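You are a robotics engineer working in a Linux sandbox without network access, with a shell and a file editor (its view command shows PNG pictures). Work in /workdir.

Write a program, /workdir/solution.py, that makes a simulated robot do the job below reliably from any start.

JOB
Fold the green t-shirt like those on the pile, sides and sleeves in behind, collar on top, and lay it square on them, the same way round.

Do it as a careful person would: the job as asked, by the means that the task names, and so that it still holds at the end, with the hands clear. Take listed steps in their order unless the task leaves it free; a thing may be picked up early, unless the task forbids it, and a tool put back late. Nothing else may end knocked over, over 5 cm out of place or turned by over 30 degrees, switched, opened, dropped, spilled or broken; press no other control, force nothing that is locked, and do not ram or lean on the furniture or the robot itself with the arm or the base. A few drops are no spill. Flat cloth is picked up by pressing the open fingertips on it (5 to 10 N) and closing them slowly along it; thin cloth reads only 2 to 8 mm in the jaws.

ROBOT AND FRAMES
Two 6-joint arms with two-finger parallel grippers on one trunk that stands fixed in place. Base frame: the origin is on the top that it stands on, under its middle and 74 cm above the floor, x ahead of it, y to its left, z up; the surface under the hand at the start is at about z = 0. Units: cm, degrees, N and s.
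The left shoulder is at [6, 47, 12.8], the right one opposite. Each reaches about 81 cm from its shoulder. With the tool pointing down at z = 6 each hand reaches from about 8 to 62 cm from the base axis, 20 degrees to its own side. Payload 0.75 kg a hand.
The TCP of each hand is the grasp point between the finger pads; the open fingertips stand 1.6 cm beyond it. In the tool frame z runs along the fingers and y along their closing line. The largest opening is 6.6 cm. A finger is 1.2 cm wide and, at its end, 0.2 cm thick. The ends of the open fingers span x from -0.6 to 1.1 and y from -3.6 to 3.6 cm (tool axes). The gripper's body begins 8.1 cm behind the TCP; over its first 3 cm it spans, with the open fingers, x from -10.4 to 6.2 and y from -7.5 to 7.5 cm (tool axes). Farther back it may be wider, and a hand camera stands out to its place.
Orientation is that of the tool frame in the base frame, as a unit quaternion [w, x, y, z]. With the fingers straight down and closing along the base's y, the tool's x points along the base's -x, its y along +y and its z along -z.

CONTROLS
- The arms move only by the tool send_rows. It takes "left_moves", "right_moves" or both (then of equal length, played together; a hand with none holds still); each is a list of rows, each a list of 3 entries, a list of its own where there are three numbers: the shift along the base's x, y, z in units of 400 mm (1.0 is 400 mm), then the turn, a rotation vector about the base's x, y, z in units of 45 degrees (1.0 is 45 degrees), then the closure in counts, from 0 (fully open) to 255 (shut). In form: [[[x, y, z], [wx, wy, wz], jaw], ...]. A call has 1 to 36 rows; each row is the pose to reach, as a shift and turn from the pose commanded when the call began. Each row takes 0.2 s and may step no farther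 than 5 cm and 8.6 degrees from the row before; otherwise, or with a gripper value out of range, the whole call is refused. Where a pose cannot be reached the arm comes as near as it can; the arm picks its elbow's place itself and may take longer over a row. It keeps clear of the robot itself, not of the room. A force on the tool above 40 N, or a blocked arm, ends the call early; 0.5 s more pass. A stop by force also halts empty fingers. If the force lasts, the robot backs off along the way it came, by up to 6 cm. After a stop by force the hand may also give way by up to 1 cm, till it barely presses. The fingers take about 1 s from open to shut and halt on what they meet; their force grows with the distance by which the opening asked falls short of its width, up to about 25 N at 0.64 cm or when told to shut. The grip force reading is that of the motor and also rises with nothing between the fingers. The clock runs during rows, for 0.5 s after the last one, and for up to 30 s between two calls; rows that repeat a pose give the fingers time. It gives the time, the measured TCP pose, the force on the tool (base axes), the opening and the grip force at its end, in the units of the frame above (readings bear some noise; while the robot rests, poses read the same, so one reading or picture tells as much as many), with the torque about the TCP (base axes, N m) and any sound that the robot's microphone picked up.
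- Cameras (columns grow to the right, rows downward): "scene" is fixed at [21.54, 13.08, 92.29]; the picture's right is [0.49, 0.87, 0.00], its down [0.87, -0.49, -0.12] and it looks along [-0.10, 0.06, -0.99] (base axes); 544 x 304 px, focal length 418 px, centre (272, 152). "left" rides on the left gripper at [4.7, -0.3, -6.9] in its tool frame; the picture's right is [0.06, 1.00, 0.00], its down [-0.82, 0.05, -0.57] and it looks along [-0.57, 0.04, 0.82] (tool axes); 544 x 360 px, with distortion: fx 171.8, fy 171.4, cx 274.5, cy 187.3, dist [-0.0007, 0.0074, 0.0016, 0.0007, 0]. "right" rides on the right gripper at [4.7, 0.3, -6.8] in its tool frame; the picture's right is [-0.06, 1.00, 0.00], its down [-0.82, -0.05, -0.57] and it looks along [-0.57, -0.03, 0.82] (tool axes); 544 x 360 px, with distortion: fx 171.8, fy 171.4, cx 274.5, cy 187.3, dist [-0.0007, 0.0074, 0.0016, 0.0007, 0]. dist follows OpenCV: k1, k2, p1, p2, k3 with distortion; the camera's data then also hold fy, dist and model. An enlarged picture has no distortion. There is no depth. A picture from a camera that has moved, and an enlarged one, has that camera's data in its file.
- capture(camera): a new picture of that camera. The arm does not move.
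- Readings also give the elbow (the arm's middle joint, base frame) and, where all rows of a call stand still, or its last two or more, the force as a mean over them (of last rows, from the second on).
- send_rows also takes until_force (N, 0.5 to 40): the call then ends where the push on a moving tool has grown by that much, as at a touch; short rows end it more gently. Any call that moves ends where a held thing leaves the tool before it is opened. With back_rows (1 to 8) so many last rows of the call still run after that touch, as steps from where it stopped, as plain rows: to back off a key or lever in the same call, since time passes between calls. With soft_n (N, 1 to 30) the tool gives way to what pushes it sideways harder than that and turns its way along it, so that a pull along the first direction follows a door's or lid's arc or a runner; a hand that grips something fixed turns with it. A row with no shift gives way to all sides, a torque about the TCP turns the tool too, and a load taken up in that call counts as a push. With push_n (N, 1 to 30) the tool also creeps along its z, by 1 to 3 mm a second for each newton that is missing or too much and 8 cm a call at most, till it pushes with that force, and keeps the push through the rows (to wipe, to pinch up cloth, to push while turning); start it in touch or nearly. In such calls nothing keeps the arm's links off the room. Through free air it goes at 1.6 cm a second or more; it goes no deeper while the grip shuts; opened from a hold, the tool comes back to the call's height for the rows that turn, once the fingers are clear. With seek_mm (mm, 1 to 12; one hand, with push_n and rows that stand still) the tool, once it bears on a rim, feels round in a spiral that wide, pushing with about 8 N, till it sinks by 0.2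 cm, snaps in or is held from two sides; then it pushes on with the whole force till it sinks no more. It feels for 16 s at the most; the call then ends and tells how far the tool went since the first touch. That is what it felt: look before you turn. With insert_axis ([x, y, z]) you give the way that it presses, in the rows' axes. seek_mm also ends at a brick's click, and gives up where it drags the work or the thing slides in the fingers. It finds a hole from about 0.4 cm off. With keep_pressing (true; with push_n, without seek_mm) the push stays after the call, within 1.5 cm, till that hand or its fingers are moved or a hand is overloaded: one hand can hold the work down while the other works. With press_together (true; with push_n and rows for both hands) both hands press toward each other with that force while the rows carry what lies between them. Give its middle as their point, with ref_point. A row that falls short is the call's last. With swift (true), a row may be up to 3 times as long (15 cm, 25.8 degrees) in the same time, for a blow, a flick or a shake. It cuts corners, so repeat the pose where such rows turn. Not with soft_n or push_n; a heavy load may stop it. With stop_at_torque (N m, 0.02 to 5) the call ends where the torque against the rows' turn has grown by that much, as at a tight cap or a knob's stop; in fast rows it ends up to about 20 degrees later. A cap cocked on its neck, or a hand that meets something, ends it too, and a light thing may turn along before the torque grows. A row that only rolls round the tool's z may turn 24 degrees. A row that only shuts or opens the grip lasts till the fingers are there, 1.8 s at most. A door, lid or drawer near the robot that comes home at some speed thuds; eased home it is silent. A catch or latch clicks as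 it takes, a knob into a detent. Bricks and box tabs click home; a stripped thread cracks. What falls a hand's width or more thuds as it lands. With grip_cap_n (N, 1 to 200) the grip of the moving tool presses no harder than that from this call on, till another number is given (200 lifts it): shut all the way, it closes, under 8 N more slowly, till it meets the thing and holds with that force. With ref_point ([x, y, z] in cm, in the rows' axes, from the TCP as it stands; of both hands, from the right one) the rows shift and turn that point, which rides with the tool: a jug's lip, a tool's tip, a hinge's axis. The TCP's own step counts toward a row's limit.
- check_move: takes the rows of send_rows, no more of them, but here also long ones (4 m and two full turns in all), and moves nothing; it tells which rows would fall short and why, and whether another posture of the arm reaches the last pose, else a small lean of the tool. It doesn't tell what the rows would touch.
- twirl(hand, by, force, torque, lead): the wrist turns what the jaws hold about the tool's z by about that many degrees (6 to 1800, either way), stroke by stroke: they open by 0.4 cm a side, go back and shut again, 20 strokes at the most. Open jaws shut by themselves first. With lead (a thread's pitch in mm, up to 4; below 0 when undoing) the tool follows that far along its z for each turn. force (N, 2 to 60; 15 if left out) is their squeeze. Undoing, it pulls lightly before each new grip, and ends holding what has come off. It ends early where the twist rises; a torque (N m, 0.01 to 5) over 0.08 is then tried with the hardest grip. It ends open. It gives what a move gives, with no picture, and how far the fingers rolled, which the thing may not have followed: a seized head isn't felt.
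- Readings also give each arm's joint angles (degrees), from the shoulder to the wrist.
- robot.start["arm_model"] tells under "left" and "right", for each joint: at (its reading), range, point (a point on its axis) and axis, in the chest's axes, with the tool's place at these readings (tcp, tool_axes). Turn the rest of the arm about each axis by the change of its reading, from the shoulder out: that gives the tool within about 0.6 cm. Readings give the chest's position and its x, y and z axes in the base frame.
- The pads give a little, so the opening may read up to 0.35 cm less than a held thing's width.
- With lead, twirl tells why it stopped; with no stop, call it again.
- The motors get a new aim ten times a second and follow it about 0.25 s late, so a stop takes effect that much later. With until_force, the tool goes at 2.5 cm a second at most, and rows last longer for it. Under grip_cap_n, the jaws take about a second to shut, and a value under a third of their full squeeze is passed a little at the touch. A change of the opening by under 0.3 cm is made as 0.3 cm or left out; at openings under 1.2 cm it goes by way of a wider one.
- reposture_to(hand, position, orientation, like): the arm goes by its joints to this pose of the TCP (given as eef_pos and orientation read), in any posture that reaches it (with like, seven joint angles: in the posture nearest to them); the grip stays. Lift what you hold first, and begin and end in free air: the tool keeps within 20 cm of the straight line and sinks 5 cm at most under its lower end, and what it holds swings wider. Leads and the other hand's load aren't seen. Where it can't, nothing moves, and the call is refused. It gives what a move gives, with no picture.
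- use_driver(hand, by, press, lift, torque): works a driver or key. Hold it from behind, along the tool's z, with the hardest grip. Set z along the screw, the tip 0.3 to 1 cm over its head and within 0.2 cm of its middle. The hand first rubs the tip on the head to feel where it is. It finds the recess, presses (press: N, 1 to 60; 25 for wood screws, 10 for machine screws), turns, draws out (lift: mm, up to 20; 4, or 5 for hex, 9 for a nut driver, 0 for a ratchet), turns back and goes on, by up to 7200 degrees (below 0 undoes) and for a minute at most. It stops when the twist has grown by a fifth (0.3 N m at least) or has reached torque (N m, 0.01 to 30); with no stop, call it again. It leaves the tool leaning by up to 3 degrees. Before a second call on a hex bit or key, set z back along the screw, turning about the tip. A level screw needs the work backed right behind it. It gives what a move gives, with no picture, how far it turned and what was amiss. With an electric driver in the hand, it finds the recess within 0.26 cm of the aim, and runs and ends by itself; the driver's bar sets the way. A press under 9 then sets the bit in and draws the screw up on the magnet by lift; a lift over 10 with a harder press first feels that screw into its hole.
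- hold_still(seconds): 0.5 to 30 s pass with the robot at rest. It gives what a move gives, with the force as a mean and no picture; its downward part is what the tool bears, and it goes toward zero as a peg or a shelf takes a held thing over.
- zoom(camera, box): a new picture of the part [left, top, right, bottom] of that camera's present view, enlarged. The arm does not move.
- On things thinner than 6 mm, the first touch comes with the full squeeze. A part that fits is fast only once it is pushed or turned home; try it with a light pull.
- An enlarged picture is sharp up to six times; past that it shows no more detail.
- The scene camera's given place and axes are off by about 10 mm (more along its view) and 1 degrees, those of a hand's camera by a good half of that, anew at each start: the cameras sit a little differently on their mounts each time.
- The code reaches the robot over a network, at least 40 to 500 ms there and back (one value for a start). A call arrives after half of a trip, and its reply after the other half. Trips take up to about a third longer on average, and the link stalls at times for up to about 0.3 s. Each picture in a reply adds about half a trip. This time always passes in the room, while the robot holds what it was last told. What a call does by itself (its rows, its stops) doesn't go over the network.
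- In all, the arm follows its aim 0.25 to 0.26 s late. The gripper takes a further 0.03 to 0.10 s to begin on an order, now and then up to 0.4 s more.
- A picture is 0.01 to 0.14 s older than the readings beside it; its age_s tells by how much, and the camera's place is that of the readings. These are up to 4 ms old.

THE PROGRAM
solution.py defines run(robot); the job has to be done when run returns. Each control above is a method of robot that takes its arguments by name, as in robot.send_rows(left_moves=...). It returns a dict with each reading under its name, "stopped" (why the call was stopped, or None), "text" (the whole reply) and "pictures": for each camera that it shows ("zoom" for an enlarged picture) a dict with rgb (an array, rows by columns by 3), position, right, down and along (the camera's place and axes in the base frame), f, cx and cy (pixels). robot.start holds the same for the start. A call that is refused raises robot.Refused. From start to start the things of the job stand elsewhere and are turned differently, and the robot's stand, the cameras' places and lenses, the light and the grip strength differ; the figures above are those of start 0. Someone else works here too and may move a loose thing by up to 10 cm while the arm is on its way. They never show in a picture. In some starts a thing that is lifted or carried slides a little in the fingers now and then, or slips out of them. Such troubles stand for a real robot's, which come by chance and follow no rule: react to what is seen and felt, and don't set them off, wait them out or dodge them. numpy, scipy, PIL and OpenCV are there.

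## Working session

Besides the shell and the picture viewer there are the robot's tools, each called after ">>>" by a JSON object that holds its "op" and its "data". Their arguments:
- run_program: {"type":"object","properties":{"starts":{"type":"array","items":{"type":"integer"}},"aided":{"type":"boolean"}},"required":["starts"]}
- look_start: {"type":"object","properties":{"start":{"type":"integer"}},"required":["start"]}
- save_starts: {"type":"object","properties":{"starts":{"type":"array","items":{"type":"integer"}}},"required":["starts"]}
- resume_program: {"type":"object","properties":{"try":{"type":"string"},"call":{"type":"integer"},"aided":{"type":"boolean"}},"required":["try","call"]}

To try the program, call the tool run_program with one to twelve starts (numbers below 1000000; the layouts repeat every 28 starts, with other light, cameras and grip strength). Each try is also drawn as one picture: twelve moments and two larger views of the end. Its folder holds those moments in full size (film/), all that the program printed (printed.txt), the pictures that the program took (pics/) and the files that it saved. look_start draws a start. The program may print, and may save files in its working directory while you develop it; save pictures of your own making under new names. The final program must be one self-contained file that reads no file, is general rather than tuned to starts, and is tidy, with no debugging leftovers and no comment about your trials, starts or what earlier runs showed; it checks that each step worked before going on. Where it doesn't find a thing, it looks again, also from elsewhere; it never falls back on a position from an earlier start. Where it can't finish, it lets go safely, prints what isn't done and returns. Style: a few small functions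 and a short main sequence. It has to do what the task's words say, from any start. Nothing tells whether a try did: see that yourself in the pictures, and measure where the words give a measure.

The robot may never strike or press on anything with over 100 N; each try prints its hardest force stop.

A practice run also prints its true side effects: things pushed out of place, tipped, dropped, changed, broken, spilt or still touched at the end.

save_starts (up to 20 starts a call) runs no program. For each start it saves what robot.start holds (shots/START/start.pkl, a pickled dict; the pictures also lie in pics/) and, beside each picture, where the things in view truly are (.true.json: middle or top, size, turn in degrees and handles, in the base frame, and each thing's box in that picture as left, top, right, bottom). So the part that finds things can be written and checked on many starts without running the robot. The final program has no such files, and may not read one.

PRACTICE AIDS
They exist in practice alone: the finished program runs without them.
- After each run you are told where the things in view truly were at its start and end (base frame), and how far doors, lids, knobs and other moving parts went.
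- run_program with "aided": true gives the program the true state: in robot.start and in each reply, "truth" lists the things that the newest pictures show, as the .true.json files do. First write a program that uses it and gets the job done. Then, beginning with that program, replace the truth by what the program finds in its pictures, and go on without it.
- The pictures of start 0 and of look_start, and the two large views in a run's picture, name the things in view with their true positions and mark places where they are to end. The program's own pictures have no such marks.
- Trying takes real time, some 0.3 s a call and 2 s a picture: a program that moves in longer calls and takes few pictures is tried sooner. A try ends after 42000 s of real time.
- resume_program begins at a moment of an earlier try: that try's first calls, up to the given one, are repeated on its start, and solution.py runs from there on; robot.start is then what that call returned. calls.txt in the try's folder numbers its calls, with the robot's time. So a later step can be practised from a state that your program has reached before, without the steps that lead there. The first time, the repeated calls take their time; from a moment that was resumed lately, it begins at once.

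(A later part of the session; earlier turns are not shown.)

```bash
cd /workdir; for s in 1 2 3 4 5 6 7 9 12 22 23 25; do echo "== $s"; cat runs/012_start$s/log.txt | cut -c1-260; done
```

```text
== 1
START 1 {'CROSS': {'left': (-15, 30), 'right': (45, 30)}, 'INSET': 2.8, 'CARRY_HEIGHT': 11, 'SIDE': 42}
#1 park rows=8 t=2.3 real=6/6 | l [30.0, 52.0, 24.0, -50.0, 0.0, 0.0] err=[0.1, -0.1, 0.3, 0.1, -0.2, -0.8] F=[0.9, -0.7, 1.7] w=6.6 | r [40.0, -47.0, 20.0, 0.0, 0.0, 0.0] err=[-0.1, -0.0, 0.3, 0.1, 0.3, 0.0] F=[-0.3, 0.0, 0.8] w=6.6
      own=[[15.8, 14.4, 0.6], [10.7, 15.9, 0.2], [15.4, 20.9, 0.1], [-1.8, 15.9, 0.7]] neck=[7.7, 22.3, 0.2]
#2 cap left t=None real=2/7
#3 cap right t=None real=2/9
#4 cap scene t=None real=2/11
#5 park rows=2 t=4.7 real=3/14 | r [40.0, -47.0, 20.0, 0.0, 0.0, 0.0] err=[0.0, -0.0, 0.2, 0.1, 0.5, 0.0] F=[1.0, -0.3, 1.3] w=6.6
      own=[[15.8, 14.4, 0.6], [10.7, 15.9, 0.2], [15.4, 20.9, 0.1], [-1.8, 15.9, 0.7]] neck=[7.7, 22.3, 0.2]
#6 cap scene t=None real=1/15
#7 takesleeve.survey rows=11 t=8.1 real=7/22 | l [6.3, 18.4, 40.0, 0.0, 0.0, -3.0] err=[0.1, 0.3, -0.4, -0.1, 0.2, 0.9] F=[0.9, 2.6, -2.6] w=6.6
      own=[[15.8, 14.4, 0.6], [10.7, 15.9, 0.2], [15.4, 20.9, 0.1], [-1.8, 15.9, 0.7]] neck=[7.7, 22.3, 0.2]
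#8 cap left t=None real=2/24
#9 check t=None real=1/25
#10 pinch.lineup rows=7 t=11.0 real=6/31 | l [3.5, 19.4, 8.6, 18.9, 0.0, 0.0] err=[0.2, 0.1, 0.4, -0.2, 0.4, -0.4] F=[0.4, -1.3, 1.1] w=6.6
      own=[[15.8, 14.4, 0.6], [10.7, 15.9, 0.2], [15.4, 20.9, 0.1], [-1.8, 15.9, 0.7]] neck=[7.7, 22.3, 0.2]
#11 cap left t=None real=2/33
REG left 7 [0.6 1.7] 0.97
#12 check t=None real=1/34
#13 pinch.lineup rows=1 t=12.7 real=3/37 | l [2.9, 17.7, 4.6, 18.9, 0.0, 0.0] err=[0.0, 0.2, 0.1, 0.3, 0.3, 0.5] F=[0.0, 1.1, 1.1] w=6.6
      own=[[15.8, 14.4, 0.6], [10.7, 15.9, 0.2], [15.4, 20.9, 0.1], [-1.8, 15.9, 0.7]] neck=[7.7, 22.3, 0.2]
#14 cap left t=None real=1/38
REG left 3 [1. 2.] 0.99
#15 takesleeve.pinch rows=3 t=14.5 real=4/42 | l [2.5, 17.4, 2.6, 18.9, 0.0, 0.0] err=[-0.1, -0.2, 0.1, 0.1, 0.1, -0.5] F=[0.5, -0.3, 0.8] w=6.6
      own=[[15.8, 14.4, 0.6], [10.7, 15.9, 0.2], [15.4, 20.9, 0.1], [-1.8, 15.9, 0.7]] neck=[7.7, 22.3, 0.2]
#16 takesleeve.pinch rows=8 t=17.1 real=69/111 | l [2.4, 17.3, 2.6, 19.0, 0.0, -0.3] err=[-0.3, 0.4, -1.3, -0.9, 0.1, 1.1] F=[-0.1, -1.7, 3.8] w=1.7
    !! stopped in row 8 (left hand): the force on the tool passed its limit at 44 N (the readings are from after the stop); the commanded pose is now the measured one
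      own=[[15.6, 14.3, 0.6], [10.7, 15.9, 0.2], [15.4, 20.9, 0.1], [-1.7, 16.2, 1.5]] neck=[7.8, 22.4, 0.2]
GRASP {'left': ([2.5, 17.4, 1.6, 18.9, 0.0, 0.0], [-0.4, 0.3, -0.2], 1.7)}
#17 takehem.layinline rows=36 t=25.1 real=313/424 | l [35.6, 2.8, 54.8, -66.2, 40.0, -59.9] err=[0.6, -1.3, -1.8, -0.0, -2.2, 1.8] F=[1.0, -2.8, 0.6] w=0.36
      own=[[38.7, -3.3, 19.2], [32.8, -2.0, 2.6], [34.1, 8.4, 8.1], [35.6, 2.1, 52.6]] neck=[37.1, -0.3, 31.6]
#18 takehem.layinline rows=24 t=30.6 real=214/638 | l [38.0, 59.0, 5.0, -90.0, 0.0, 0.0] err=[-0.2, 0.1, -0.1, 0.3, -0.8, 0.2] F=[0.7, -0.3, 1.6] w=0.36
      own=[[40.2, 23.2, 1.8], [35.4, 6.1, 0.4], [34.5, 20.9, 0.4], [37.8, 61.5, 4.7]] neck=[38.2, 36.3, 1.8]
#19 cap scene t=None real=13/651
#20 check t=None real=19/670
#21 pinch.lineup rows=15 t=35.1 real=164/835 | r [30.4, 12.9, 8.9, 40.4, 22.9, 19.4] err=[-0.2, -0.0, 0.1, 0.2, 0.0, -0.1] F=[-0.4, 2.3, 2.0] w=4.39
      own=[[40.2, 23.2, 1.9], [35.4, 6.1, 0.4], [34.5, 20.9, 0.4], [37.8, 61.5, 4.5]] neck=[38.2, 36.3, 1.8]
#22 cap right t=None real=10/845
REG right 7 [-2.8  0.1] 0.98
#23 check t=None real=19/864
#24 pinch.lineup rows=2 t=37.0 real=50/915 | r [33.2, 12.8, 4.9, 40.4, 22.9, 19.4] err=[0.1, -0.2, -0.2, -0.2, 0.3, -0.5] F=[0.7, -0.8, 1.1] w=4.39
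      own=[[40.2, 23.2, 1.9], [35.4, 6.1, 0.4], [34.5, 20.9, 0.4], [37.8, 61.5, 4.5]] neck=[38.2, 36.3, 1.8]
#25 cap right t=None real=13/927
REG right 3 [-2.8  0.1] 1.0
#26 takehem.pinch rows=2 t=38.6 real=59/987 | r [33.2, 12.8, 2.9, 40.4, 22.9, 19.4] err=[0.1, -0.1, -0.1, -0.0, 0.2, -0.1] F=[0.5, 1.3, 1.2] w=4.39
      own=[[40.2, 23.2, 1.9], [35.4, 6.1, 0.4], [34.5, 20.9, 0.4], [37.8, 61.5, 4.4]] neck=[38.2, 36.3, 1.8]
#27 takehem.pinch rows=8 t=45.8 real=353/1339 | r [33.2, 12.7, 2.9, 40.4, 23.0, 19.4] err=[0.1, 0.3, -0.8, 0.1, 0.6, 1.3] F=[2.2, 5.3, 7.9] w=0.41
      own=[[40.4, 23.2, 1.6], [33.5, 8.6, 0.2], [34.7, 20.8, 0.1], [37.7, 61.5, 4.4]] neck=[38.2, 36.3, 1.9]
GRASP {'right': ([33.2, 12.8, 1.9, 40.4, 22.9, 19.4], [0.2, 0.2, 0.1], 0.41)}
#28 spread rows=30 t=52.6 real=300/1639 | l [14.0, 32.0, 4.0, -90.0, 0.0, 0.0] err=[0.3, 0.0, 0.4, -0.3, 0.0, 0.3] F=[0.2, -1.2, 1.8] w=0.34 | r [14.0, -16.0, 9.5, 90.0, 0.0, 0.0] err=[-0.1, -0.4, -0.8, -0.2, -0.2, -1.7] F=[0.9, 4.8, -0.9] w=0.38
      own=[[25.0, -2.4, 0.2], [15.5, -21.6, 4.8], [47.9, -5.0, 0.8], [13.5, 32.6, 4.1]] neck=[36.8, 20.9, 0.2]
#29 spread.release rows=1 t=54.4 real=80/1719 | l [14.2, 32.0, 4.3, -90.2, 0.0, 0.2] err=[0.0, 0.1, 0.1, 0.1, -0.1, 0.4] F=[0.3, 0.9, 1.8] w=6.6
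      own=[[24.9, -2.8, 0.2], [15.5, -21.6, 4.8], [47.8, -5.0, 0.8], [10.1, 29.9, 0.9]] neck=[36.8, 20.7, 0.2]
#30 spread.release rows=2 t=55.5 real=48/1768 | l [14.2, 32.0, 12.3, -90.2, 0.0, 0.2] err=[-0.4, 0.5, -0.5, 0.0, -0.5, 1.1] F=[1.0, 0.0, -2.1] w=6.6
      own=[[24.9, -2.8, 0.2], [15.5, -21.6, 4.8], [47.8, -5.0, 0.8], [10.1, 29.9, 0.9]] neck=[36.8, 20.7, 0.2]
#31 spread rows=10 t=58.3 real=113/1881 | l [30.0, 52.0, 24.0, -50.0, 0.0, 0.0] err=[-0.0, -0.6, -0.2, -0.6, -0.1, -0.5] F=[-1.6, -0.5, -1.9] w=6.6
      own=[[24.9, -2.8, 0.2], [15.5, -21.6, 4.8], [47.8, -5.0, 0.8], [10.1, 29.9, 0.9]] neck=[36.8, 20.7, 0.2]
#32 cap scene t=None real=12/1893
#33 check t=None real=17/1909
#34 pinch.lineup rows=16 t=62.9 real=154/2063 | l [42.1, 11.5, 8.6, -153.9, 0.0, 0.0] err=[0.2, 0.1, 0.2, 0.5, -0.6, -0.0] F=[-0.1, -0.1, 0.6] w=4.39
      own=[[24.9, -2.8, 0.2], [15.5, -21.7, 4.8], [47.8, -5.0, 0.8], [10.1, 29.9, 0.9]] neck=[36.8, 20.7, 0.2]
#35 cap left t=None real=12/2075
REG left 7 [-2.2 -1.2] 1.0
#36 check t=None real=17/2092
#37 pinch.lineup rows=1 t=64.6 real=39/2131 | l [41.5, 12.8, 4.6, -153.9, 0.0, 0.0] err=[-0.1, -0.1, -0.4, 0.1, -0.6, -0.0] F=[1.4, -1.8, -0.2] w=4.39
      own=[[24.9, -2.8, 0.2], [15.5, -21.7, 4.8], [47.8, -5.0, 0.8], [10.1, 29.9, 0.9]] neck=[36.8, 20.7, 0.2]
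#38 cap left t=None real=11/2142
REG left 3 [-2.4 -1. ] 1.0
#39 takeshoulder.pinch rows=2 t=66.2 real=53/2195 | l [41.8, 12.6, 2.6, -153.9, 0.0, 0.0] err=[-0.0, 0.2, 0.3, -0.1, 0.1, -0.2] F=[-0.5, 0.2, 1.2] w=4.39
      own=[[24.9, -2.9, 0.2], [15.5, -21.7, 4.8], [47.8, -5.0, 0.8], [10.1, 29.9, 0.9]] neck=[36.8, 20.7, 0.2]
#40 takeshoulder.pinch rows=8 t=69.6 real=140/2335 | l [41.7, 12.7, 2.8, -154.0, 0.0, -0.1] err=[0.1, -0.1, -1.2, 0.1, 0.4, -0.6] F=[-0.8, 1.1, 6.1] w=0.26
      own=[[24.9, -3.3, 0.2], [15.5, -21.8, 4.7], [47.5, -5.2, 1.0], [11.3, 30.0, 1.2]] neck=[37.8, 19.0, 0.2]
GRASP {'left': ([41.8, 12.6, 1.6, -153.9, 0.0, 0.0], [0.1, 0.0, -0.0], 0.26)}
#41 foldsides rows=21 t=74.5 real=187/2522 | l [47.0, 32.0, 45.0, -90.0, 30.1, -11.0] err=[0.6, -0.5, -1.1, -0.4, -2.2, 0.8] F=[0.0, -0.6, -1.7] w=0.24 | r [47.0, -10.0, 45.0, 90.0, 39.3, 35.5] err=[0.4, 0.6, -1.7, 0.4, -1.5, -0.8] F=[5.3, 5.0, 4.6] w=0.38
      own=[[49.1, -11.3, 15.9], [50.9, -11.4, 37.4], [50.8, 25.6, 26.3], [45.8, 25.3, 7.4]] neck=[48.1, 33.4, 34.9]
#42 cap scene t=None real=10/2532
#43 foldsides rows=30 t=81.8 real=244/2777 | l [36.5, 32.0, 3.0, -90.0, 0.0, -0.0] err=[-0.9, -0.0, -0.3, -0.2, -1.0, 0.5] F=[-2.7, 0.8, 0.1] w=0.24 | r [36.5, -10.0, 3.0, 90.0, 0.0, 0.0] err=[-0.6, -0.4, -0.3, 0.0, -0.5, -0.3] F=[-2.6, -3.9, 2.4] w=0.38
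      own=[[24.6, -13.2, 0.2], [33.0, -14.1, 0.2], [24.1, 23.0, 0.5], [33.1, 22.2, 0.3]] neck=[27.3, 33.2, 0.2]
#44 foldsides.release rows=1 t=84.1 real=107/2884 | l [36.5, 32.0, 3.0, -90.0, 0.0, 0.0] err=[-0.7, -0.1, -0.4, -0.2, -0.7, 0.6] F=[-1.1, 0.1, 1.5] w=4.37 | r [36.5, -10.0, 3.0, 90.0, 0.0, 0.0] err=[-0.6, -0.4, -0.2, 0.0, -0.5, -0.3] F=[-0.6, -1.2, -0.5] w=4.3
      own=[[24.7, -13.1, 0.2], [32.4, -13.8, 0.2], [24.1, 23.0, 0.5], [33.2, 22.1, 0.3]] neck=[27.3, 33.2, 0.2]
#45 foldsides.release rows=2 t=85.3 real=46/2930 | l [36.5, 32.0, 11.0, -90.0, 0.0, 0.0] err=[-0.4, 0.1, -0.9, -0.1, -1.4, 0.9] F=[0.3, 0.4, -1.7] w=4.37 | r [36.5, -10.0, 11.0, 90.0, 0.0, 0.0] err=[-0.5, -0.3, -1.7, 0.0, -1.5, -1.3] F=[1.0, -0.1, -2.3] w=4.39
      own=[[24.7, -13.1, 0.2], [32.5, -13.8, 0.2], [24.1, 23.0, 0.5], [33.2, 22.1, 0.3]] neck=[27.3, 33.2, 0.2]
#46 foldsides.park rows=15 t=89.1 real=11/2941 | l [30.0, 52.0, 24.0, -50.0, 0.0, 0.0] err=[0.2, -0.2, 0.1, -0.3, -0.3, 0.1] F=[1.4, 0.2, -0.5] w=6.58 | r [40.0, -47.0, 20.0, 0.0, 0.0, 0.0] err=[0.2, 0.1, 1.0, 0.2, 0.0, -1.1] F=[4.7, -0.4, 1.0] w=6.6
      own=[[24.7, -13.1, 0.2], [32.5, -13.8, 0.2], [24.1, 23.0, 0.5], [33.2, 22.1, 0.3]] neck=[27.3, 33.2, 0.2]
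#47 cap scene t=None real=2/2943
STRIP Oblong(middle=array([24.96157187, 10.32977897]), up=array([-0.03537727,  0.99937403]), length=np.float64(46.724567790690706), width=np.float64(18.695760832385876), sticks_out=np.float64(0.45258646064210595))
#48 cap scene t=None real=2/2945
PILE Oblong(middle=array([  5.6236307 , -25.50739761]), up=array([0.96486345, 0.26275183]), length=np.float64(23.576292996999076), width=np.float64(20.673408550885505), sticks_out=np.float64(0.2551715821483942))
#49 layonpile rows=12 t=93.1 real=9/2954 | l [26.0, -2.0, 22.0, -89.8, 1.7, -4.2] err=[0.3, 0.3, -0.1, 0.3, 0.2, 0.9] F=[-2.3, 5.8, -2.0] w=4.37 | r [28.0, -32.0, 22.0, -29.8, 0.0, 0.0] err=[0.4, 0.2, 0.3, -0.1, -0.2, -1.7] F=[1.0, 0.9, 0.4] w=4.39
      own=[[24.7, -13.1, 0.2], [32.5, -13.8, 0.2], [24.1, 23.0, 0.5], [33.2, 22.1, 0.3]] neck=[27.3, 33.2, 0.2]
#50 check t=None real=1/2955
    !! left hand would fall short: row 3, 4 (row 3: the arm would meet the robot's body; short by 1.8 cm and 2.0 degrees; no clear posture reaches the last pose from here; it does with the tool turned by [-21.0, 18.0, -11.0] degrees about the base axes)
#51 check t=None real=1/2955
#52 check t=None real=1/2956
    !! right hand would fall short: row 4 (row 4: the arm would meet the robot's body; short by 2.8 cm and 0.0 degrees; no clear posture reaches the last pose from here; it does with the tool turned by [-29.0, -8.0, -1.0] degrees about the base axes)
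#53 check t=None real=1/2957
    !! right hand would fall short: row 4 (row 4: the arm would meet the robot's body; short by 3.7 cm and 0.0 degrees; no clear posture reaches the last pose from here; it does with the tool turned by [-26.0, 14.0, -4.0] degrees about the base axes)
#54 check t=None real=1/2958
    !! left hand would fall short: row 3, 4 (row 3: the arm would meet the other arm; short by 4.9 cm and 6.0 degrees; another posture of the arm reaches the last pose)
    !! right hand would fall short: row 3, 4 (row 3: the arm would meet the other arm; short by 2.0 cm and 2.0 degrees; another posture of the arm reaches the last pose)
#55 check t=None real=1/2959
    !! right hand would fall short: row 4 (row 4: the arm would meet the robot's body; short by 3.9 cm and 0.0 degrees; no clear posture reaches the last pose from here)
#56 check t=None real=1/2960
    !! right hand would fall short: row 4 (row 4: the arm would meet the robot's body; short by 3.9 cm and 0.0 degrees; no clear posture reaches the last pose from here)
#57 check t=None real=1/2962
#58 layonpile.lineup rows=10 t=97.5 real=7/2968 | l [-2.5, -21.2, 14.0, -89.8, -18.2, -36.3] err=[-0.1, -0.1, 7.4, 0.4, 0.4, -6.6] F=[0.9, 7.1, -1.9] w=4.37 | r [1.6, -33.7, 13.6, -9.8, 0.0, -30.0] err=[0.4, -0.3, 8.4, -0.3, 1.3, 0.3] F=[0.2, -2.5, -2.6] w=4.3
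    !! right hand out of reach, approached as far as the arm can: row 8 (row 8: the arm would meet the other arm; short by 0.4 cm and 1.0 degrees)
      own=[[24.7, -13.1, 0.2], [32.5, -13.8, 0.2], [24.1, 23.0, 0.5], [33.2, 22.1, 0.3]] neck=[27.3, 33.2, 0.2]
#59 layonpile.lineup rows=2 t=98.7 real=3/2972 | l [-2.5, -21.2, 14.0, -89.8, -18.2, -36.3] err=[-0.1, -0.2, 6.5, 0.6, 0.4, -6.0] F=[-0.6, 7.8, -1.5] w=4.37 | r [1.6, -33.7, 13.6, -9.8, 0.0, -30.0] err=[0.2, -0.1, 7.7, -0.2, 0.9, 0.4] F=[1.0, 0.5, 1.6] w=4.39
    !! left hand out of reach, approached as far as the arm can: row 1 (row 1: the arm would meet the other arm; short by 2.4 cm and 3.0 degrees)
    !! right hand out of reach, approached as far as the arm can: row 1 (row 1: the arm would meet the other arm; short by 3.5 cm and 1.0 degrees)
      own=[[24.7, -13.1, 0.2], [32.5, -13.8, 0.2], [24.1, 23.0, 0.5], [33.2, 22.1, 0.3]] neck=[27.3, 33.2, 0.2]
#60 layonpile.lineup rows=2 t=99.6 real=2/2974 | l [-2.5, -21.2, 14.0, -89.8, -18.2, -36.3] err=[-0.2, -0.1, 6.6, 0.8, -0.0, -5.7] F=[-0.3, 9.7, -4.8] w=4.37 | r [1.6, -33.7, 13.6, -9.8, 0.0, -30.0] err=[0.2, -0.1, 7.7, -0.2, 0.8, 0.4] F=[0.5, -1.4, -0.1] w=4.
    !! left hand out of reach, approached as far as the arm can: row 1 (row 1: the arm would meet the other arm; short by 2.3 cm and 2.0 degrees)
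    !! right hand out of reach, approached as far as the arm can: row 1 (row 1: the arm would meet the other arm; short by 3.1 cm and 0.0 degrees)
    !! the right forearm leant on something, up to 7 N
    !! stopped in row 1 (left hand): the arm was blocked (hand on the other arm); the commanded pose is now the measured one
      own=[[24.7, -13.1, 0.2], [32.5, -13.8, 0.2], [24.1, 23.0, 0.5], [33.2, 22.1, 0.3]] neck=[27.3, 33.2, 0.2]
FAILED stopped in row 1 (left hand): the arm was blocked (hand on the other arm); the commanded pose is now the measured one
#61 cap scene t=None real=1/2975
== 2
START 2 {'CROSS': {'left': (-15, 30), 'right': (45, 30)}, 'INSET': 2.8, 'CARRY_HEIGHT': 22, 'FORCE': 12}
#1 park rows=8 t=2.2 real=5/5 | l [30.0, 52.0, 24.0, -50.0, 0.0, 0.0] err=[-0.1, -0.1, 0.5, 0.2, 0.1, -0.6] F=[-1.5, 0.8, 1.4] w=6.6 | r [40.0, -47.0, 20.0, 0.0, 0.0, 0.0] err=[-0.1, 0.1, 0.3, -0.1, 0.1, -0.0] F=[-1.3, 0.8, 0.0] w=6.6
      own=[[17.6, 12.2, 0.6], [12.8, 14.8, 0.2], [18.5, 18.7, 0.1], [0.6, 17.4, 0.7]] neck=[11.3, 21.6, 0.2]
#2 cap left t=None real=1/6
#3 cap right t=None real=1/7
#4 cap scene t=None real=1/9
#5 park rows=2 t=3.8 real=2/11 | r [40.0, -47.0, 20.0, 0.0, 0.0, 0.0] err=[0.0, 0.0, 0.2, -0.1, 0.2, -0.0] F=[-0.7, -0.7, 1.0] w=6.6
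      own=[[17.6, 12.2, 0.6], [12.8, 14.8, 0.2], [18.5, 18.7, 0.1], [0.6, 17.4, 0.7]] neck=[11.3, 21.6, 0.2]
#6 cap scene t=None real=1/12
#7 check t=None real=1/13
#8 pinch.lineup rows=12 t=7.1 real=7/20 | l [2.5, 16.7, 8.6, 2.3, 0.0, 0.0] err=[0.1, 0.0, -0.0, -0.2, 0.2, 0.2] F=[-0.2, -1.2, 1.6] w=6.6
      own=[[17.6, 12.2, 0.6], [12.8, 14.8, 0.2], [18.5, 18.7, 0.1], [0.6, 17.4, 0.7]] neck=[11.3, 21.6, 0.2]
#9 cap left t=None real=1/21
REG left 7 [-1.5 -0.2] 1.0
#10 check t=None real=1/22
#11 pinch.lineup rows=1 t=8.3 real=2/24 | l [4.0, 16.9, 4.6, 2.3, 0.0, 0.0] err=[-0.1, 0.1, -0.1, -0.1, 0.2, 0.0] F=[0.5, -0.7, 1.8] w=6.6
      own=[[17.6, 12.2, 0.6], [12.8, 14.8, 0.2], [18.5, 18.7, 0.1], [0.6, 17.4, 0.7]] neck=[11.3, 21.6, 0.2]
#12 cap left t=None real=1/25
REG left 3 [-1.4 -0.3] 1.0
#13 takesleeve.pinch rows=2 t=9.6 real=9/35 | l [3.9, 16.9, 2.6, 2.3, 0.0, 0.0] err=[0.1, -0.1, -0.1, -0.1, 0.2, -0.1] F=[1.3, -0.3, 2.4] w=6.6
< truncated lines 143-1539 >
...; it does with the tool turned by [-29.0, 8.0, 3.0] degrees about the base axes)
#45 check t=None real=1/42
    !! left hand would fall short: row 3 (row 3: the arm would meet the robot's body; short by 6.2 cm and 0.0 degrees; no clear posture reaches the last pose from here; it does with the tool turned by [-29.0, 8.0, -3.0] degrees about the base axes)
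#46 check t=None real=1/43
    !! left hand would fall short: row 2 (row 2: the arm would meet the robot's body; short by 5.0 cm and 0.0 degrees; no clear posture reaches the last pose from here; it does with the tool turned by [-27.0, 0.0, 12.0] degrees about the base axes)
#47 check t=None real=1/43
    !! left hand would fall short: row 2, 3 (row 2: the arm would meet the robot's body; short by 0.3 cm and 9.0 degrees; no clear posture reaches the last pose from here; it does with the tool turned by [-27.0, 0.0, -12.0] degrees about the base axes)
#48 check t=None real=1/44
    !! left hand would fall short: row 2, 3, 4 (row 2: the arm would meet the robot's body; short by 0.2 cm and 6.0 degrees; no clear posture reaches the last pose from here)
#49 check t=None real=0/44
#50 pinch.lineup rows=3 t=15.1 real=3/48 | l [1.2, 9.1, 4.7, 30.1, -20.8, -12.0] err=[-0.1, 0.1, 0.1, -0.1, 0.3, 0.7] F=[0.5, -0.5, 1.7] w=6.6
      own=[[17.2, 9.3, 0.6], [12.1, 10.8, 0.2], [16.8, 15.8, 0.1], [-0.4, 10.8, 0.7]] neck=[9.1, 17.2, 0.2]
#51 cap left t=None real=2/49
REG left 3 [0.3 1.4] 0.98
#52 takesleeve.pinch rows=3 t=16.6 real=26/75 | l [1.5, 9.3, 2.7, 30.1, -20.8, -12.0] err=[-0.1, 0.1, 0.0, 0.0, 0.1, -0.1] F=[-0.7, -1.2, 2.5] w=6.6
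      own=[[17.2, 9.3, 0.6], [12.1, 10.8, 0.2], [16.8, 15.8, 0.1], [-0.4, 10.8, 0.7]] neck=[9.1, 17.2, 0.2]
#53 takesleeve.pinch rows=8 t=20.1 real=165/241 | l [1.4, 9.4, 2.7, 30.1, -20.7, -12.1] err=[0.1, -0.2, -0.5, 0.4, 0.0, -0.8] F=[0.7, 1.0, 8.0] w=0.38
      own=[[17.0, 9.2, 0.6], [12.1, 10.8, 0.2], [16.8, 15.8, 0.1], [0.7, 9.4, 1.7]] neck=[9.1, 17.3, 0.2]
GRASP {'left': ([1.5, 9.3, 1.7, 30.1, -20.8, -12.0], [0.1, -0.2, 0.5], 0.38)}
#54 takehem.layinline rows=36 t=28.0 real=311/552 | l [35.2, -2.5, 58.5, -62.5, 45.8, -77.5] err=[0.7, -1.3, -2.8, 0.7, -1.0, 2.6] F=[-0.4, -0.6, -2.7] w=0.35
      own=[[40.2, -7.3, 19.4], [35.1, -9.9, 2.9], [46.7, -0.3, 7.8], [37.2, -4.6, 53.0]] neck=[37.0, -5.0, 31.3]
#55 takehem.layinline rows=27 t=34.0 real=235/786 | l [38.0, 59.0, 5.0, -90.0, 0.0, 0.0] err=[-0.3, -0.0, -0.3, 0.3, -0.1, -0.1] F=[1.0, 0.5, 1.5] w=0.35
      own=[[40.0, 24.8, 0.9], [33.4, 4.2, 0.4], [45.5, 16.9, 0.1], [37.8, 59.9, 4.0]] neck=[42.7, 40.4, 0.2]
#56 cap scene t=None real=8/794
#57 check t=None real=11/805
#58 pinch.lineup rows=16 t=38.4 real=150/956 | r [30.9, 10.1, 8.9, 33.7, 15.0, 10.0] err=[0.0, -0.2, -0.7, 0.4, -0.0, -0.7] F=[-3.4, -8.6, -1.3] w=4.4
      own=[[40.0, 24.8, 0.9], [33.4, 4.2, 0.4], [45.5, 16.9, 0.1], [37.8, 59.8, 3.8]] neck=[42.7, 40.4, 0.2]
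#59 cap right t=None real=7/963
REG right 7 [-0.4  1.3] 0.98
#60 check t=None real=11/974
#61 pinch.lineup rows=1 t=39.9 real=38/1012 | r [31.6, 10.1, 4.9, 33.7, 15.0, 10.0] err=[0.0, -0.0, 0.0, 0.1, 0.2, -0.1] F=[-0.6, 1.7, 2.1] w=4.4
      own=[[40.0, 24.8, 0.9], [33.4, 4.2, 0.4], [45.5, 16.9, 0.1], [37.8, 59.8, 3.8]] neck=[42.7, 40.4, 0.2]
#62 cap right t=None real=8/1020
REG right 3 [-0.6  1.3] 0.99
#63 takehem.pinch rows=3 t=41.5 real=54/1074 | r [31.8, 10.1, 2.9, 33.7, 15.0, 10.0] err=[-0.1, 0.1, 0.1, 0.1, -0.0, 0.2] F=[1.0, 1.4, 2.7] w=4.4
      own=[[40.0, 24.8, 0.9], [33.4, 4.2, 0.4], [45.5, 16.9, 0.1], [37.8, 59.8, 3.8]] neck=[42.7, 40.4, 0.2]
#64 takehem.pinch rows=8 t=48.5 real=289/1363 | r [31.7, 10.1, 2.9, 33.7, 15.0, 10.1] err=[0.5, 0.1, -1.5, -0.4, 0.8, 0.7] F=[1.4, 4.2, 7.3] w=0.35
      own=[[40.0, 24.8, 0.9], [32.1, 6.2, 0.2], [45.6, 17.0, 0.1], [37.7, 59.8, 3.7]] neck=[42.7, 40.4, 0.2]
GRASP {'right': ([31.8, 10.1, 1.9, 33.7, 15.0, 10.0], [0.4, 0.1, -0.4], 0.35)}
#65 spread rows=30 t=55.4 real=358/1721 | l [14.0, 32.0, 4.0, -90.0, 0.0, 0.0] err=[-0.0, 0.3, -0.2, -0.2, 0.4, -0.1] F=[0.1, -0.7, 0.6] w=0.35 | r [14.0, -16.0, 9.5, 90.0, 0.0, 0.0] err=[-0.1, -0.1, -0.7, 0.1, -0.3, -1.5] F=[1.1, 4.9, -0.9] w=0.35
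      own=[[25.2, -0.4, 0.2], [14.5, -19.7, 4.2], [43.3, -3.4, 0.1], [14.8, 34.5, 3.1]] neck=[38.3, 22.3, 0.2]
#66 spread.release rows=1 t=57.1 real=69/1790 | l [14.0, 32.2, 3.9, -90.1, 0.2, -0.0] err=[-0.0, 0.1, -0.1, -0.2, 0.1, 0.0] F=[0.8, 0.6, 0.6] w=6.58
      own=[[25.4, -1.0, 0.2], [14.5, -19.8, 4.3], [43.3, -3.5, 0.1], [12.3, 33.8, 0.7]] neck=[38.1, 22.1, 0.2]
#67 spread.release rows=2 t=58.2 real=43/1833 | l [14.0, 32.2, 11.9, -90.1, 0.2, -0.0] err=[0.1, 0.4, -0.6, -0.2, -0.2, 1.0] F=[0.4, -0.1, -3.2] w=6.58
      own=[[25.4, -1.0, 0.2], [14.5, -19.8, 4.3], [43.3, -3.5, 0.1], [12.3, 33.8, 0.7]] neck=[38.1, 22.1, 0.2]
#68 spread rows=10 t=60.8 real=106/1939 | l [30.0, 52.0, 24.0, -50.0, 0.0, 0.0] err=[-0.2, -0.4, -0.2, -0.6, 0.1, -0.4] F=[-2.0, 0.4, -2.2] w=6.58
      own=[[25.4, -1.0, 0.2], [14.5, -19.8, 4.3], [43.3, -3.5, 0.1], [12.3, 33.8, 0.7]] neck=[38.1, 22.1, 0.2]
#69 cap scene t=None real=7/1946
#70 check t=None real=10/1956
#71 pinch.lineup rows=16 t=65.1 real=149/2105 | l [42.3, 11.6, 8.6, -158.8, 0.0, 0.0] err=[0.2, -0.0, 0.5, 0.3, -0.5, -0.1] F=[0.6, -0.8, 1.4] w=4.38
      own=[[25.4, -1.0, 0.2], [14.5, -19.8, 4.3], [43.3, -3.5, 0.1], [12.3, 33.8, 0.7]] neck=[38.0, 22.1, 0.2]
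#72 cap left t=None real=6/2111
REG left 7 [-0.3  1.5] 1.0
#73 check t=None real=12/2123
#74 pinch.lineup rows=1 t=66.4 real=33/2156 | l [42.2, 11.5, 4.6, -158.8, 0.0, 0.0] err=[0.0, 0.2, 0.2, 0.3, -0.5, -0.1] F=[0.2, -0.9, 1.8] w=4.38
      own=[[25.4, -1.0, 0.2], [14.5, -19.8, 4.3], [43.3, -3.5, 0.1], [12.3, 33.8, 0.7]] neck=[38.0, 22.1, 0.2]
#75 cap left t=None real=7/2163
REG left 3 [-0.2  1.3] 1.0
#76 takeshoulder.pinch rows=3 t=68.0 real=57/2220 | l [42.2, 11.6, 2.6, -158.8, 0.0, 0.0] err=[0.1, 0.1, -0.4, 0.0, -0.3, -0.1] F=[2.2, -1.5, 1.5] w=4.38
      own=[[25.4, -1.0, 0.2], [14.5, -19.8, 4.3], [43.3, -3.5, 0.1], [12.3, 33.8, 0.7]] neck=[38.0, 22.1, 0.2]
#77 takeshoulder.pinch rows=8 t=75.0 real=329/2550 | l [42.2, 11.7, 2.4, -158.8, -0.2, -0.0] err=[0.1, -0.2, -0.4, -0.1, 0.4, -0.5] F=[-0.6, 0.4, 6.9] w=0.42
      own=[[25.4, -1.1, 0.2], [14.5, -19.9, 4.3], [44.1, -2.6, 0.1], [13.3, 33.7, 0.4]] neck=[38.5, 20.3, 0.2]
GRASP {'left': ([42.2, 11.6, 1.6, -158.8, 0.0, 0.0], [0.1, -0.1, 0.4], 0.42)}
#78 foldsides rows=21 t=79.9 real=189/2739 | l [47.0, 32.7, 45.0, -90.0, 30.2, -10.5] err=[0.6, -0.4, -1.7, 0.0, -2.4, 1.1] F=[0.7, -1.6, -0.7] w=0.4 | r [47.0, -10.3, 45.0, 90.0, 39.5, 35.3] err=[0.4, 0.8, -1.6, 0.4, -2.4, -1.3] F=[0.1, 0.2, -3.0] w=0.35
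      own=[[48.1, -11.2, 15.6], [50.2, -11.4, 38.9], [51.1, 26.0, 27.0], [46.5, 26.1, 5.3]] neck=[49.5, 34.0, 32.9]
#79 cap scene t=None real=5/2744
#80 foldsides rows=29 t=86.6 real=248/2992 | l [36.5, 32.7, 3.0, -90.0, 0.0, -0.0] err=[-0.7, 0.0, -0.3, -0.3, -1.1, 0.7] F=[-2.9, 0.8, 0.8] w=0.4 | r [36.5, -10.3, 3.0, 90.0, 0.0, 0.0] err=[-0.8, -0.1, 0.1, 0.5, -0.8, -0.3] F=[-3.7, -2.5, 1.0] w=0.35
      own=[[24.3, -10.6, 0.2], [31.8, -11.9, 0.1], [24.7, 25.4, 0.5], [35.0, 25.0, 0.1]] neck=[27.6, 35.5, 0.2]
#81 foldsides.release rows=1 t=88.5 real=71/3064 | l [36.5, 32.7, 3.0, -90.0, 0.0, 0.0] err=[-0.5, 0.2, -0.3, -0.3, -0.9, 0.6] F=[-1.5, 0.8, 1.0] w=4.4 | r [36.5, -10.3, 3.0, 90.0, 0.0, 0.0] err=[-0.7, -0.1, 0.1, 0.3, -0.6, -0.3] F=[-0.4, -0.5, 0.7] w=4.35
      own=[[24.6, -10.5, 0.2], [31.8, -11.4, 0.2], [24.7, 25.4, 0.5], [35.0, 25.0, 0.1]] neck=[27.5, 35.6, 0.2]
#82 foldsides.release rows=2 t=89.5 real=34/3098 | l [36.5, 32.7, 11.0, -90.0, 0.0, 0.0] err=[-0.5, 0.2, -1.0, -0.2, -1.7, 1.1] F=[0.7, 0.0, -2.8] w=4.4 | r [36.5, -10.3, 11.0, 90.0, 0.0, 0.0] err=[-0.6, -0.3, -1.3, 0.2, -1.7, -1.4] F=[-0.2, 0.7, -1.8] w=4.35
      own=[[24.6, -10.5, 0.2], [31.8, -11.4, 0.2], [24.7, 25.4, 0.5], [35.0, 24.9, 0.1]] neck=[27.5, 35.6, 0.2]
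#83 foldsides.park rows=15 t=93.2 real=10/3108 | l [30.0, 52.0, 24.0, -50.0, 0.0, 0.0] err=[0.4, 0.0, 0.1, -0.1, 0.4, 0.2] F=[1.9, 1.2, 0.2] w=6.6 | r [40.0, -47.0, 20.0, 0.0, 0.0, 0.0] err=[0.1, 0.5, 0.7, 0.3, 0.0, -1.1] F=[1.5, 0.2, -1.4] w=6.6
      own=[[24.6, -10.5, 0.2], [31.8, -11.4, 0.2], [24.7, 25.4, 0.5], [35.0, 24.9, 0.1]] neck=[27.5, 35.6, 0.2]
#84 cap scene t=None real=2/3110
STRIP Oblong(middle=array([26.49794437, 12.86642388]), up=array([0.0236185 , 0.99972104]), length=np.float64(47.60101292700751), width=np.float64(20.05253701135193), sticks_out=np.float64(0.780351882114843))
#85 cap scene t=None real=1/3111
PILE Oblong(middle=array([  1.23276973, -23.63845146]), up=array([ 0.9972579 , -0.07400464]), length=np.float64(23.55686446096842), width=np.float64(20.771329463871822), sticks_out=np.float64(0.34377397250249153))
#86 layonpile rows=12 t=96.8 real=8/3120 | l [26.0, -2.0, 22.0, -4.2, 1.7, -4.2] err=[0.1, 0.1, -0.1, -0.5, 0.0, 1.8] F=[-3.7, 7.7, -3.0] w=4.4 | r [28.0, -32.0, 22.0, -4.2, 0.0, 0.0] err=[0.3, 0.0, 0.6, -0.1, 0.8, -1.2] F=[3.2, 2.7, 1.3] w=4.4
      own=[[24.6, -10.5, 0.2], [31.8, -11.4, 0.2], [24.7, 25.4, 0.5], [35.0, 24.9, 0.1]] neck=[27.5, 35.6, 0.2]
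#87 check t=None real=1/3120
    !! left hand would fall short: row 3, 4 (row 3: the arm would meet the robot's body; short by 6.2 cm and 5.0 degrees; no clear posture reaches the last pose from here; it does with the tool turned by [-11.0, -9.0, 3.0] degrees about the base axes)
#88 check t=None real=1/3121
    !! left hand would fall short: row 3, 4 (row 3: the arm would meet the robot's body; short by 0.8 cm and 1.0 degrees; no clear posture reaches the last pose from here; it does with the tool turned by [0.0, 13.0, -8.0] degrees about the base axes)
#89 check t=None real=0/3122
#90 check t=None real=1/3122
#91 layonpile.lineup rows=10 t=100.1 real=7/3129 | l [-7.7, -14.6, 13.5, -4.2, -34.5, -28.9] err=[-0.1, 0.1, 0.2, 0.5, 0.9, 0.4] F=[-0.3, -1.8, 1.9] w=4.4 | r [-8.7, -33.1, 13.7, -4.2, 0.0, 0.0] err=[-0.1, -0.1, 1.0, -0.1, 1.3, 0.1] F=[-0.1, 0.6, 2.3] w=4.4
      own=[[24.6, -10.5, 0.2], [31.8, -11.4, 0.2], [24.7, 25.4, 0.5], [35.0, 24.9, 0.1]] neck=[27.5, 35.6, 0.2]
#92 cap left t=None real=2/3131
REG left 7 [0.1 1.5] 0.84
#93 cap right t=None real=2/3133
REG right 7 [-1.8  1. ] 0.85
#94 check t=None real=1/3134
    !! left hand would fall short: row 2, 3 (row 2: the arm would meet the robot's body; short by 0.3 cm and 19.0 degrees; no clear posture reaches the last pose from here; it does with the tool turned by [-23.0, -18.0, 7.0] degrees about the base axes)
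#95 check t=None real=1/3135
    !! left hand would fall short: row 2 (row 2: the arm would meet the robot's body; short by 8.3 cm and 3.0 degrees; no clear posture reaches the last pose from here; it does with the tool turned by [-10.0, 11.0, -3.0] degrees about the base axes)
#96 check t=None real=0/3135
#97 check t=None real=0/3136
#98 layonpile.lineup rows=2 t=102.3 real=3/3139 | l [-7.7, -14.7, 9.5, -4.2, -34.5, -28.9] err=[0.0, 0.0, 0.1, 0.3, 0.4, 0.3] F=[0.4, -1.6, 1.1] w=4.4 | r [-7.1, -32.7, 9.7, -4.2, 0.0, 0.0] err=[-0.1, -0.2, 0.4, 0.2, 0.5, 0.1] F=[-1.3, 0.0, 2.2] w=4.4
      own=[[24.6, -10.5, 0.2], [31.8, -11.4, 0.2], [24.7, 25.4, 0.5], [35.0, 24.9, 0.1]] neck=[27.5, 35.6, 0.2]
#99 cap left t=None real=1/3140
REG left 3 [0.1 1.3] 0.93
#100 cap right t=None real=2/3142
REG right 3 [-1.9  0.9] 0.83
DROPS {'left': [-8.0, -15.0, 7.0, -4.0, -34.0, -29.0], 'right': [-7.0, -33.0, 7.0, -4.0, 0.0, 0.0]}
#101 layonpile rows=3 t=104.1 real=4/3146 | l [0.4, -14.6, 18.5, -4.2, -34.5, -28.9] err=[0.4, -0.3, -2.3, 1.5, 0.2, 1.6] F=[-0.1, -0.2, -2.0] w=4.4 | r [0.9, -32.6, 18.7, -4.2, 0.0, 0.0] err=[0.2, -0.2, -0.8, -0.1, 0.5, -1.1] F=[-0.2, 0.5, -3.3] w=4.4
      own=[[24.6, -10.5, 0.2], [31.8, -11.4, 0.2], [24.7, 25.4, 0.5], [35.0, 24.9, 0.1]] neck=[27.5, 35.6, 0.2]
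#102 check t=None real=1/3146
#103 check t=None real=1/3147
#104 pinch.lineup rows=16 t=108.3 real=11/3158 | l [17.7, 11.5, 8.7, 88.6, -0.4, -18.0] err=[-0.2, 0.2, 1.9, -1.0, 1.4, 0.2] F=[-0.4, -0.6, 1.8] w=4.4 | r [35.8, 11.3, 8.9, 88.6, 0.7, 30.0] err=[-0.4, 0.1, -0.3, 0.2, -1.1, -1.2] F=[0.5, 1.3, 1.2] w=4.4
      own=[[24.6, -10.5, 0.2], [31.8, -11.4, 0.2], [24.7, 25.4, 0.5], [35.0, 24.9, 0.1]] neck=[27.5, 35.6, 0.2]
#105 cap left t=None real=2/3159
REG left 7 [0.1 0.7] 1.0
#106 cap right t=None real=2/3161
REG right 7 [-0.5 -0.5] 1.0
#107 check t=None real=1/3163
#108 check t=None real=1/3163
#109 pinch.lineup rows=2 t=110.2 real=3/3166 | l [17.6, 12.1, 4.7, 88.6, -0.4, -18.0] err=[-0.2, 0.1, 0.5, -0.5, 0.9, 0.1] F=[0.9, -0.1, 1.4] w=4.4 | r [35.8, 12.9, 4.9, 88.6, 0.9, 36.0] err=[-0.2, 0.0, -0.1, 0.1, -0.3, -0.6] F=[0.4, 0.7, 1.5] w=4.4
      own=[[24.6, -10.5, 0.2], [31.8, -11.4, 0.2], [24.7, 25.4, 0.5], [35.0, 24.9, 0.1]] neck=[27.5, 35.6, 0.2]
#110 cap left t=None real=1/3167
REG left 3 [0.1 0.6] 1.0
#111 cap right t=None real=2/3169
REG right 3 [-0.5 -0.5] 1.0
#112 layonpile.pinch rows=2 t=111.8 real=4/3173 | l [17.6, 12.2, 3.2, 88.6, -0.4, -18.0] err=[-0.1, -0.1, 0.4, -0.2, 0.3, -0.1] F=[0.4, -1.1, 2.1] w=4.4 | r [35.8, 12.9, 3.4, 88.6, 0.9, 36.0] err=[-0.2, 0.1, -0.1, -0.0, -0.4, -0.3] F=[1.7, 0.7, 1.4] w=4.4
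      own=[[24.6, -10.5, 0.2], [31.8, -11.4, 0.2], [24.7, 25.4, 0.5], [35.0, 24.9, 0.1]] neck=[27.5, 35.6, 0.2]
#113 layonpile.pinch rows=8 t=118.9 real=318/3491 | l [17.5, 12.1, 3.4, 88.5, -0.2, -18.0] err=[0.4, -0.2, -1.0, 0.4, 0.5, -0.9] F=[1.2, -1.1, 7.9] w=0.5 | r [35.7, 13.0, 3.4, 88.6, 0.6, 35.8] err=[-0.4, 0.5, -1.7, 0.3, -0.3, 1.2] F=[-3.0, -3.0, 7.1] w=0.45
      own=[[24.7, -10.1, 0.2], [31.8, -10.9, 0.2], [24.5, 25.0, 0.5], [34.7, 24.7, 0.1]] neck=[27.2, 35.3, 0.2]
GRASP {'left': ([17.6, 12.2, 1.7, 88.6, -0.4, -18.0], [0.3, -0.2, 0.7], 0.5), 'right': ([35.8, 12.9, 1.9, 88.6, 0.9, 36.0], [-0.5, 0.6, -0.3], 0.45)}
#114 cap scene t=None real=9/3500
#115 layonpile.carry rows=15 t=122.8 real=167/3667 | l [14.5, -16.7, 10.9, 36.5, -19.3, -25.6] err=[1.4, 0.7, -1.2, 2.2, 1.3, 1.5] F=[-0.3, 8.6, -0.7] w=0.47 | r [33.3, -20.2, 11.0, 36.5, 0.4, 15.8] err=[0.1, -0.1, -1.0, 0.3, -1.6, -1.3] F=[1.2, 4.3, -1.1] w=0
      own=[[21.8, -21.6, 0.2], [28.4, -23.9, 0.1], [24.9, -7.6, 0.5], [33.8, -12.4, 0.1]] neck=[32.0, 0.4, 0.2]
#116 cap scene t=None real=7/3674
#117 layonpile.carry rows=20 t=126.4 real=151/3825 | l [-7.6, -14.6, 6.5, -4.2, -34.5, -28.9] err=[14.5, -1.4, 3.1, 9.4, 3.2, 1.5] F=[-1.1, 4.0, -0.4] w=0.45 | r [-7.1, -32.6, 6.7, -4.2, 0.0, 0.0] err=[16.5, -1.1, 4.5, 7.0, -0.3, 3.4] F=[-1.1, 3.9, -0.2] w=0.4
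    !! the right upper arm leant on something, up to 26 N
    !! stopped in row 15 (right hand): the arm was blocked (upper arm on something outside); the commanded pose is now the measured one
      own=[[18.0, -22.2, 0.1], [13.9, -28.6, 0.2], [18.7, -21.0, 3.1], [18.7, -30.5, 2.0]] neck=[27.0, -24.3, 0.2]
FAILED stopped in row 15 (right hand): the arm was blocked (upper arm on something outside); the commanded pose is now the measured one
#118 cap scene t=None real=6/3830
```

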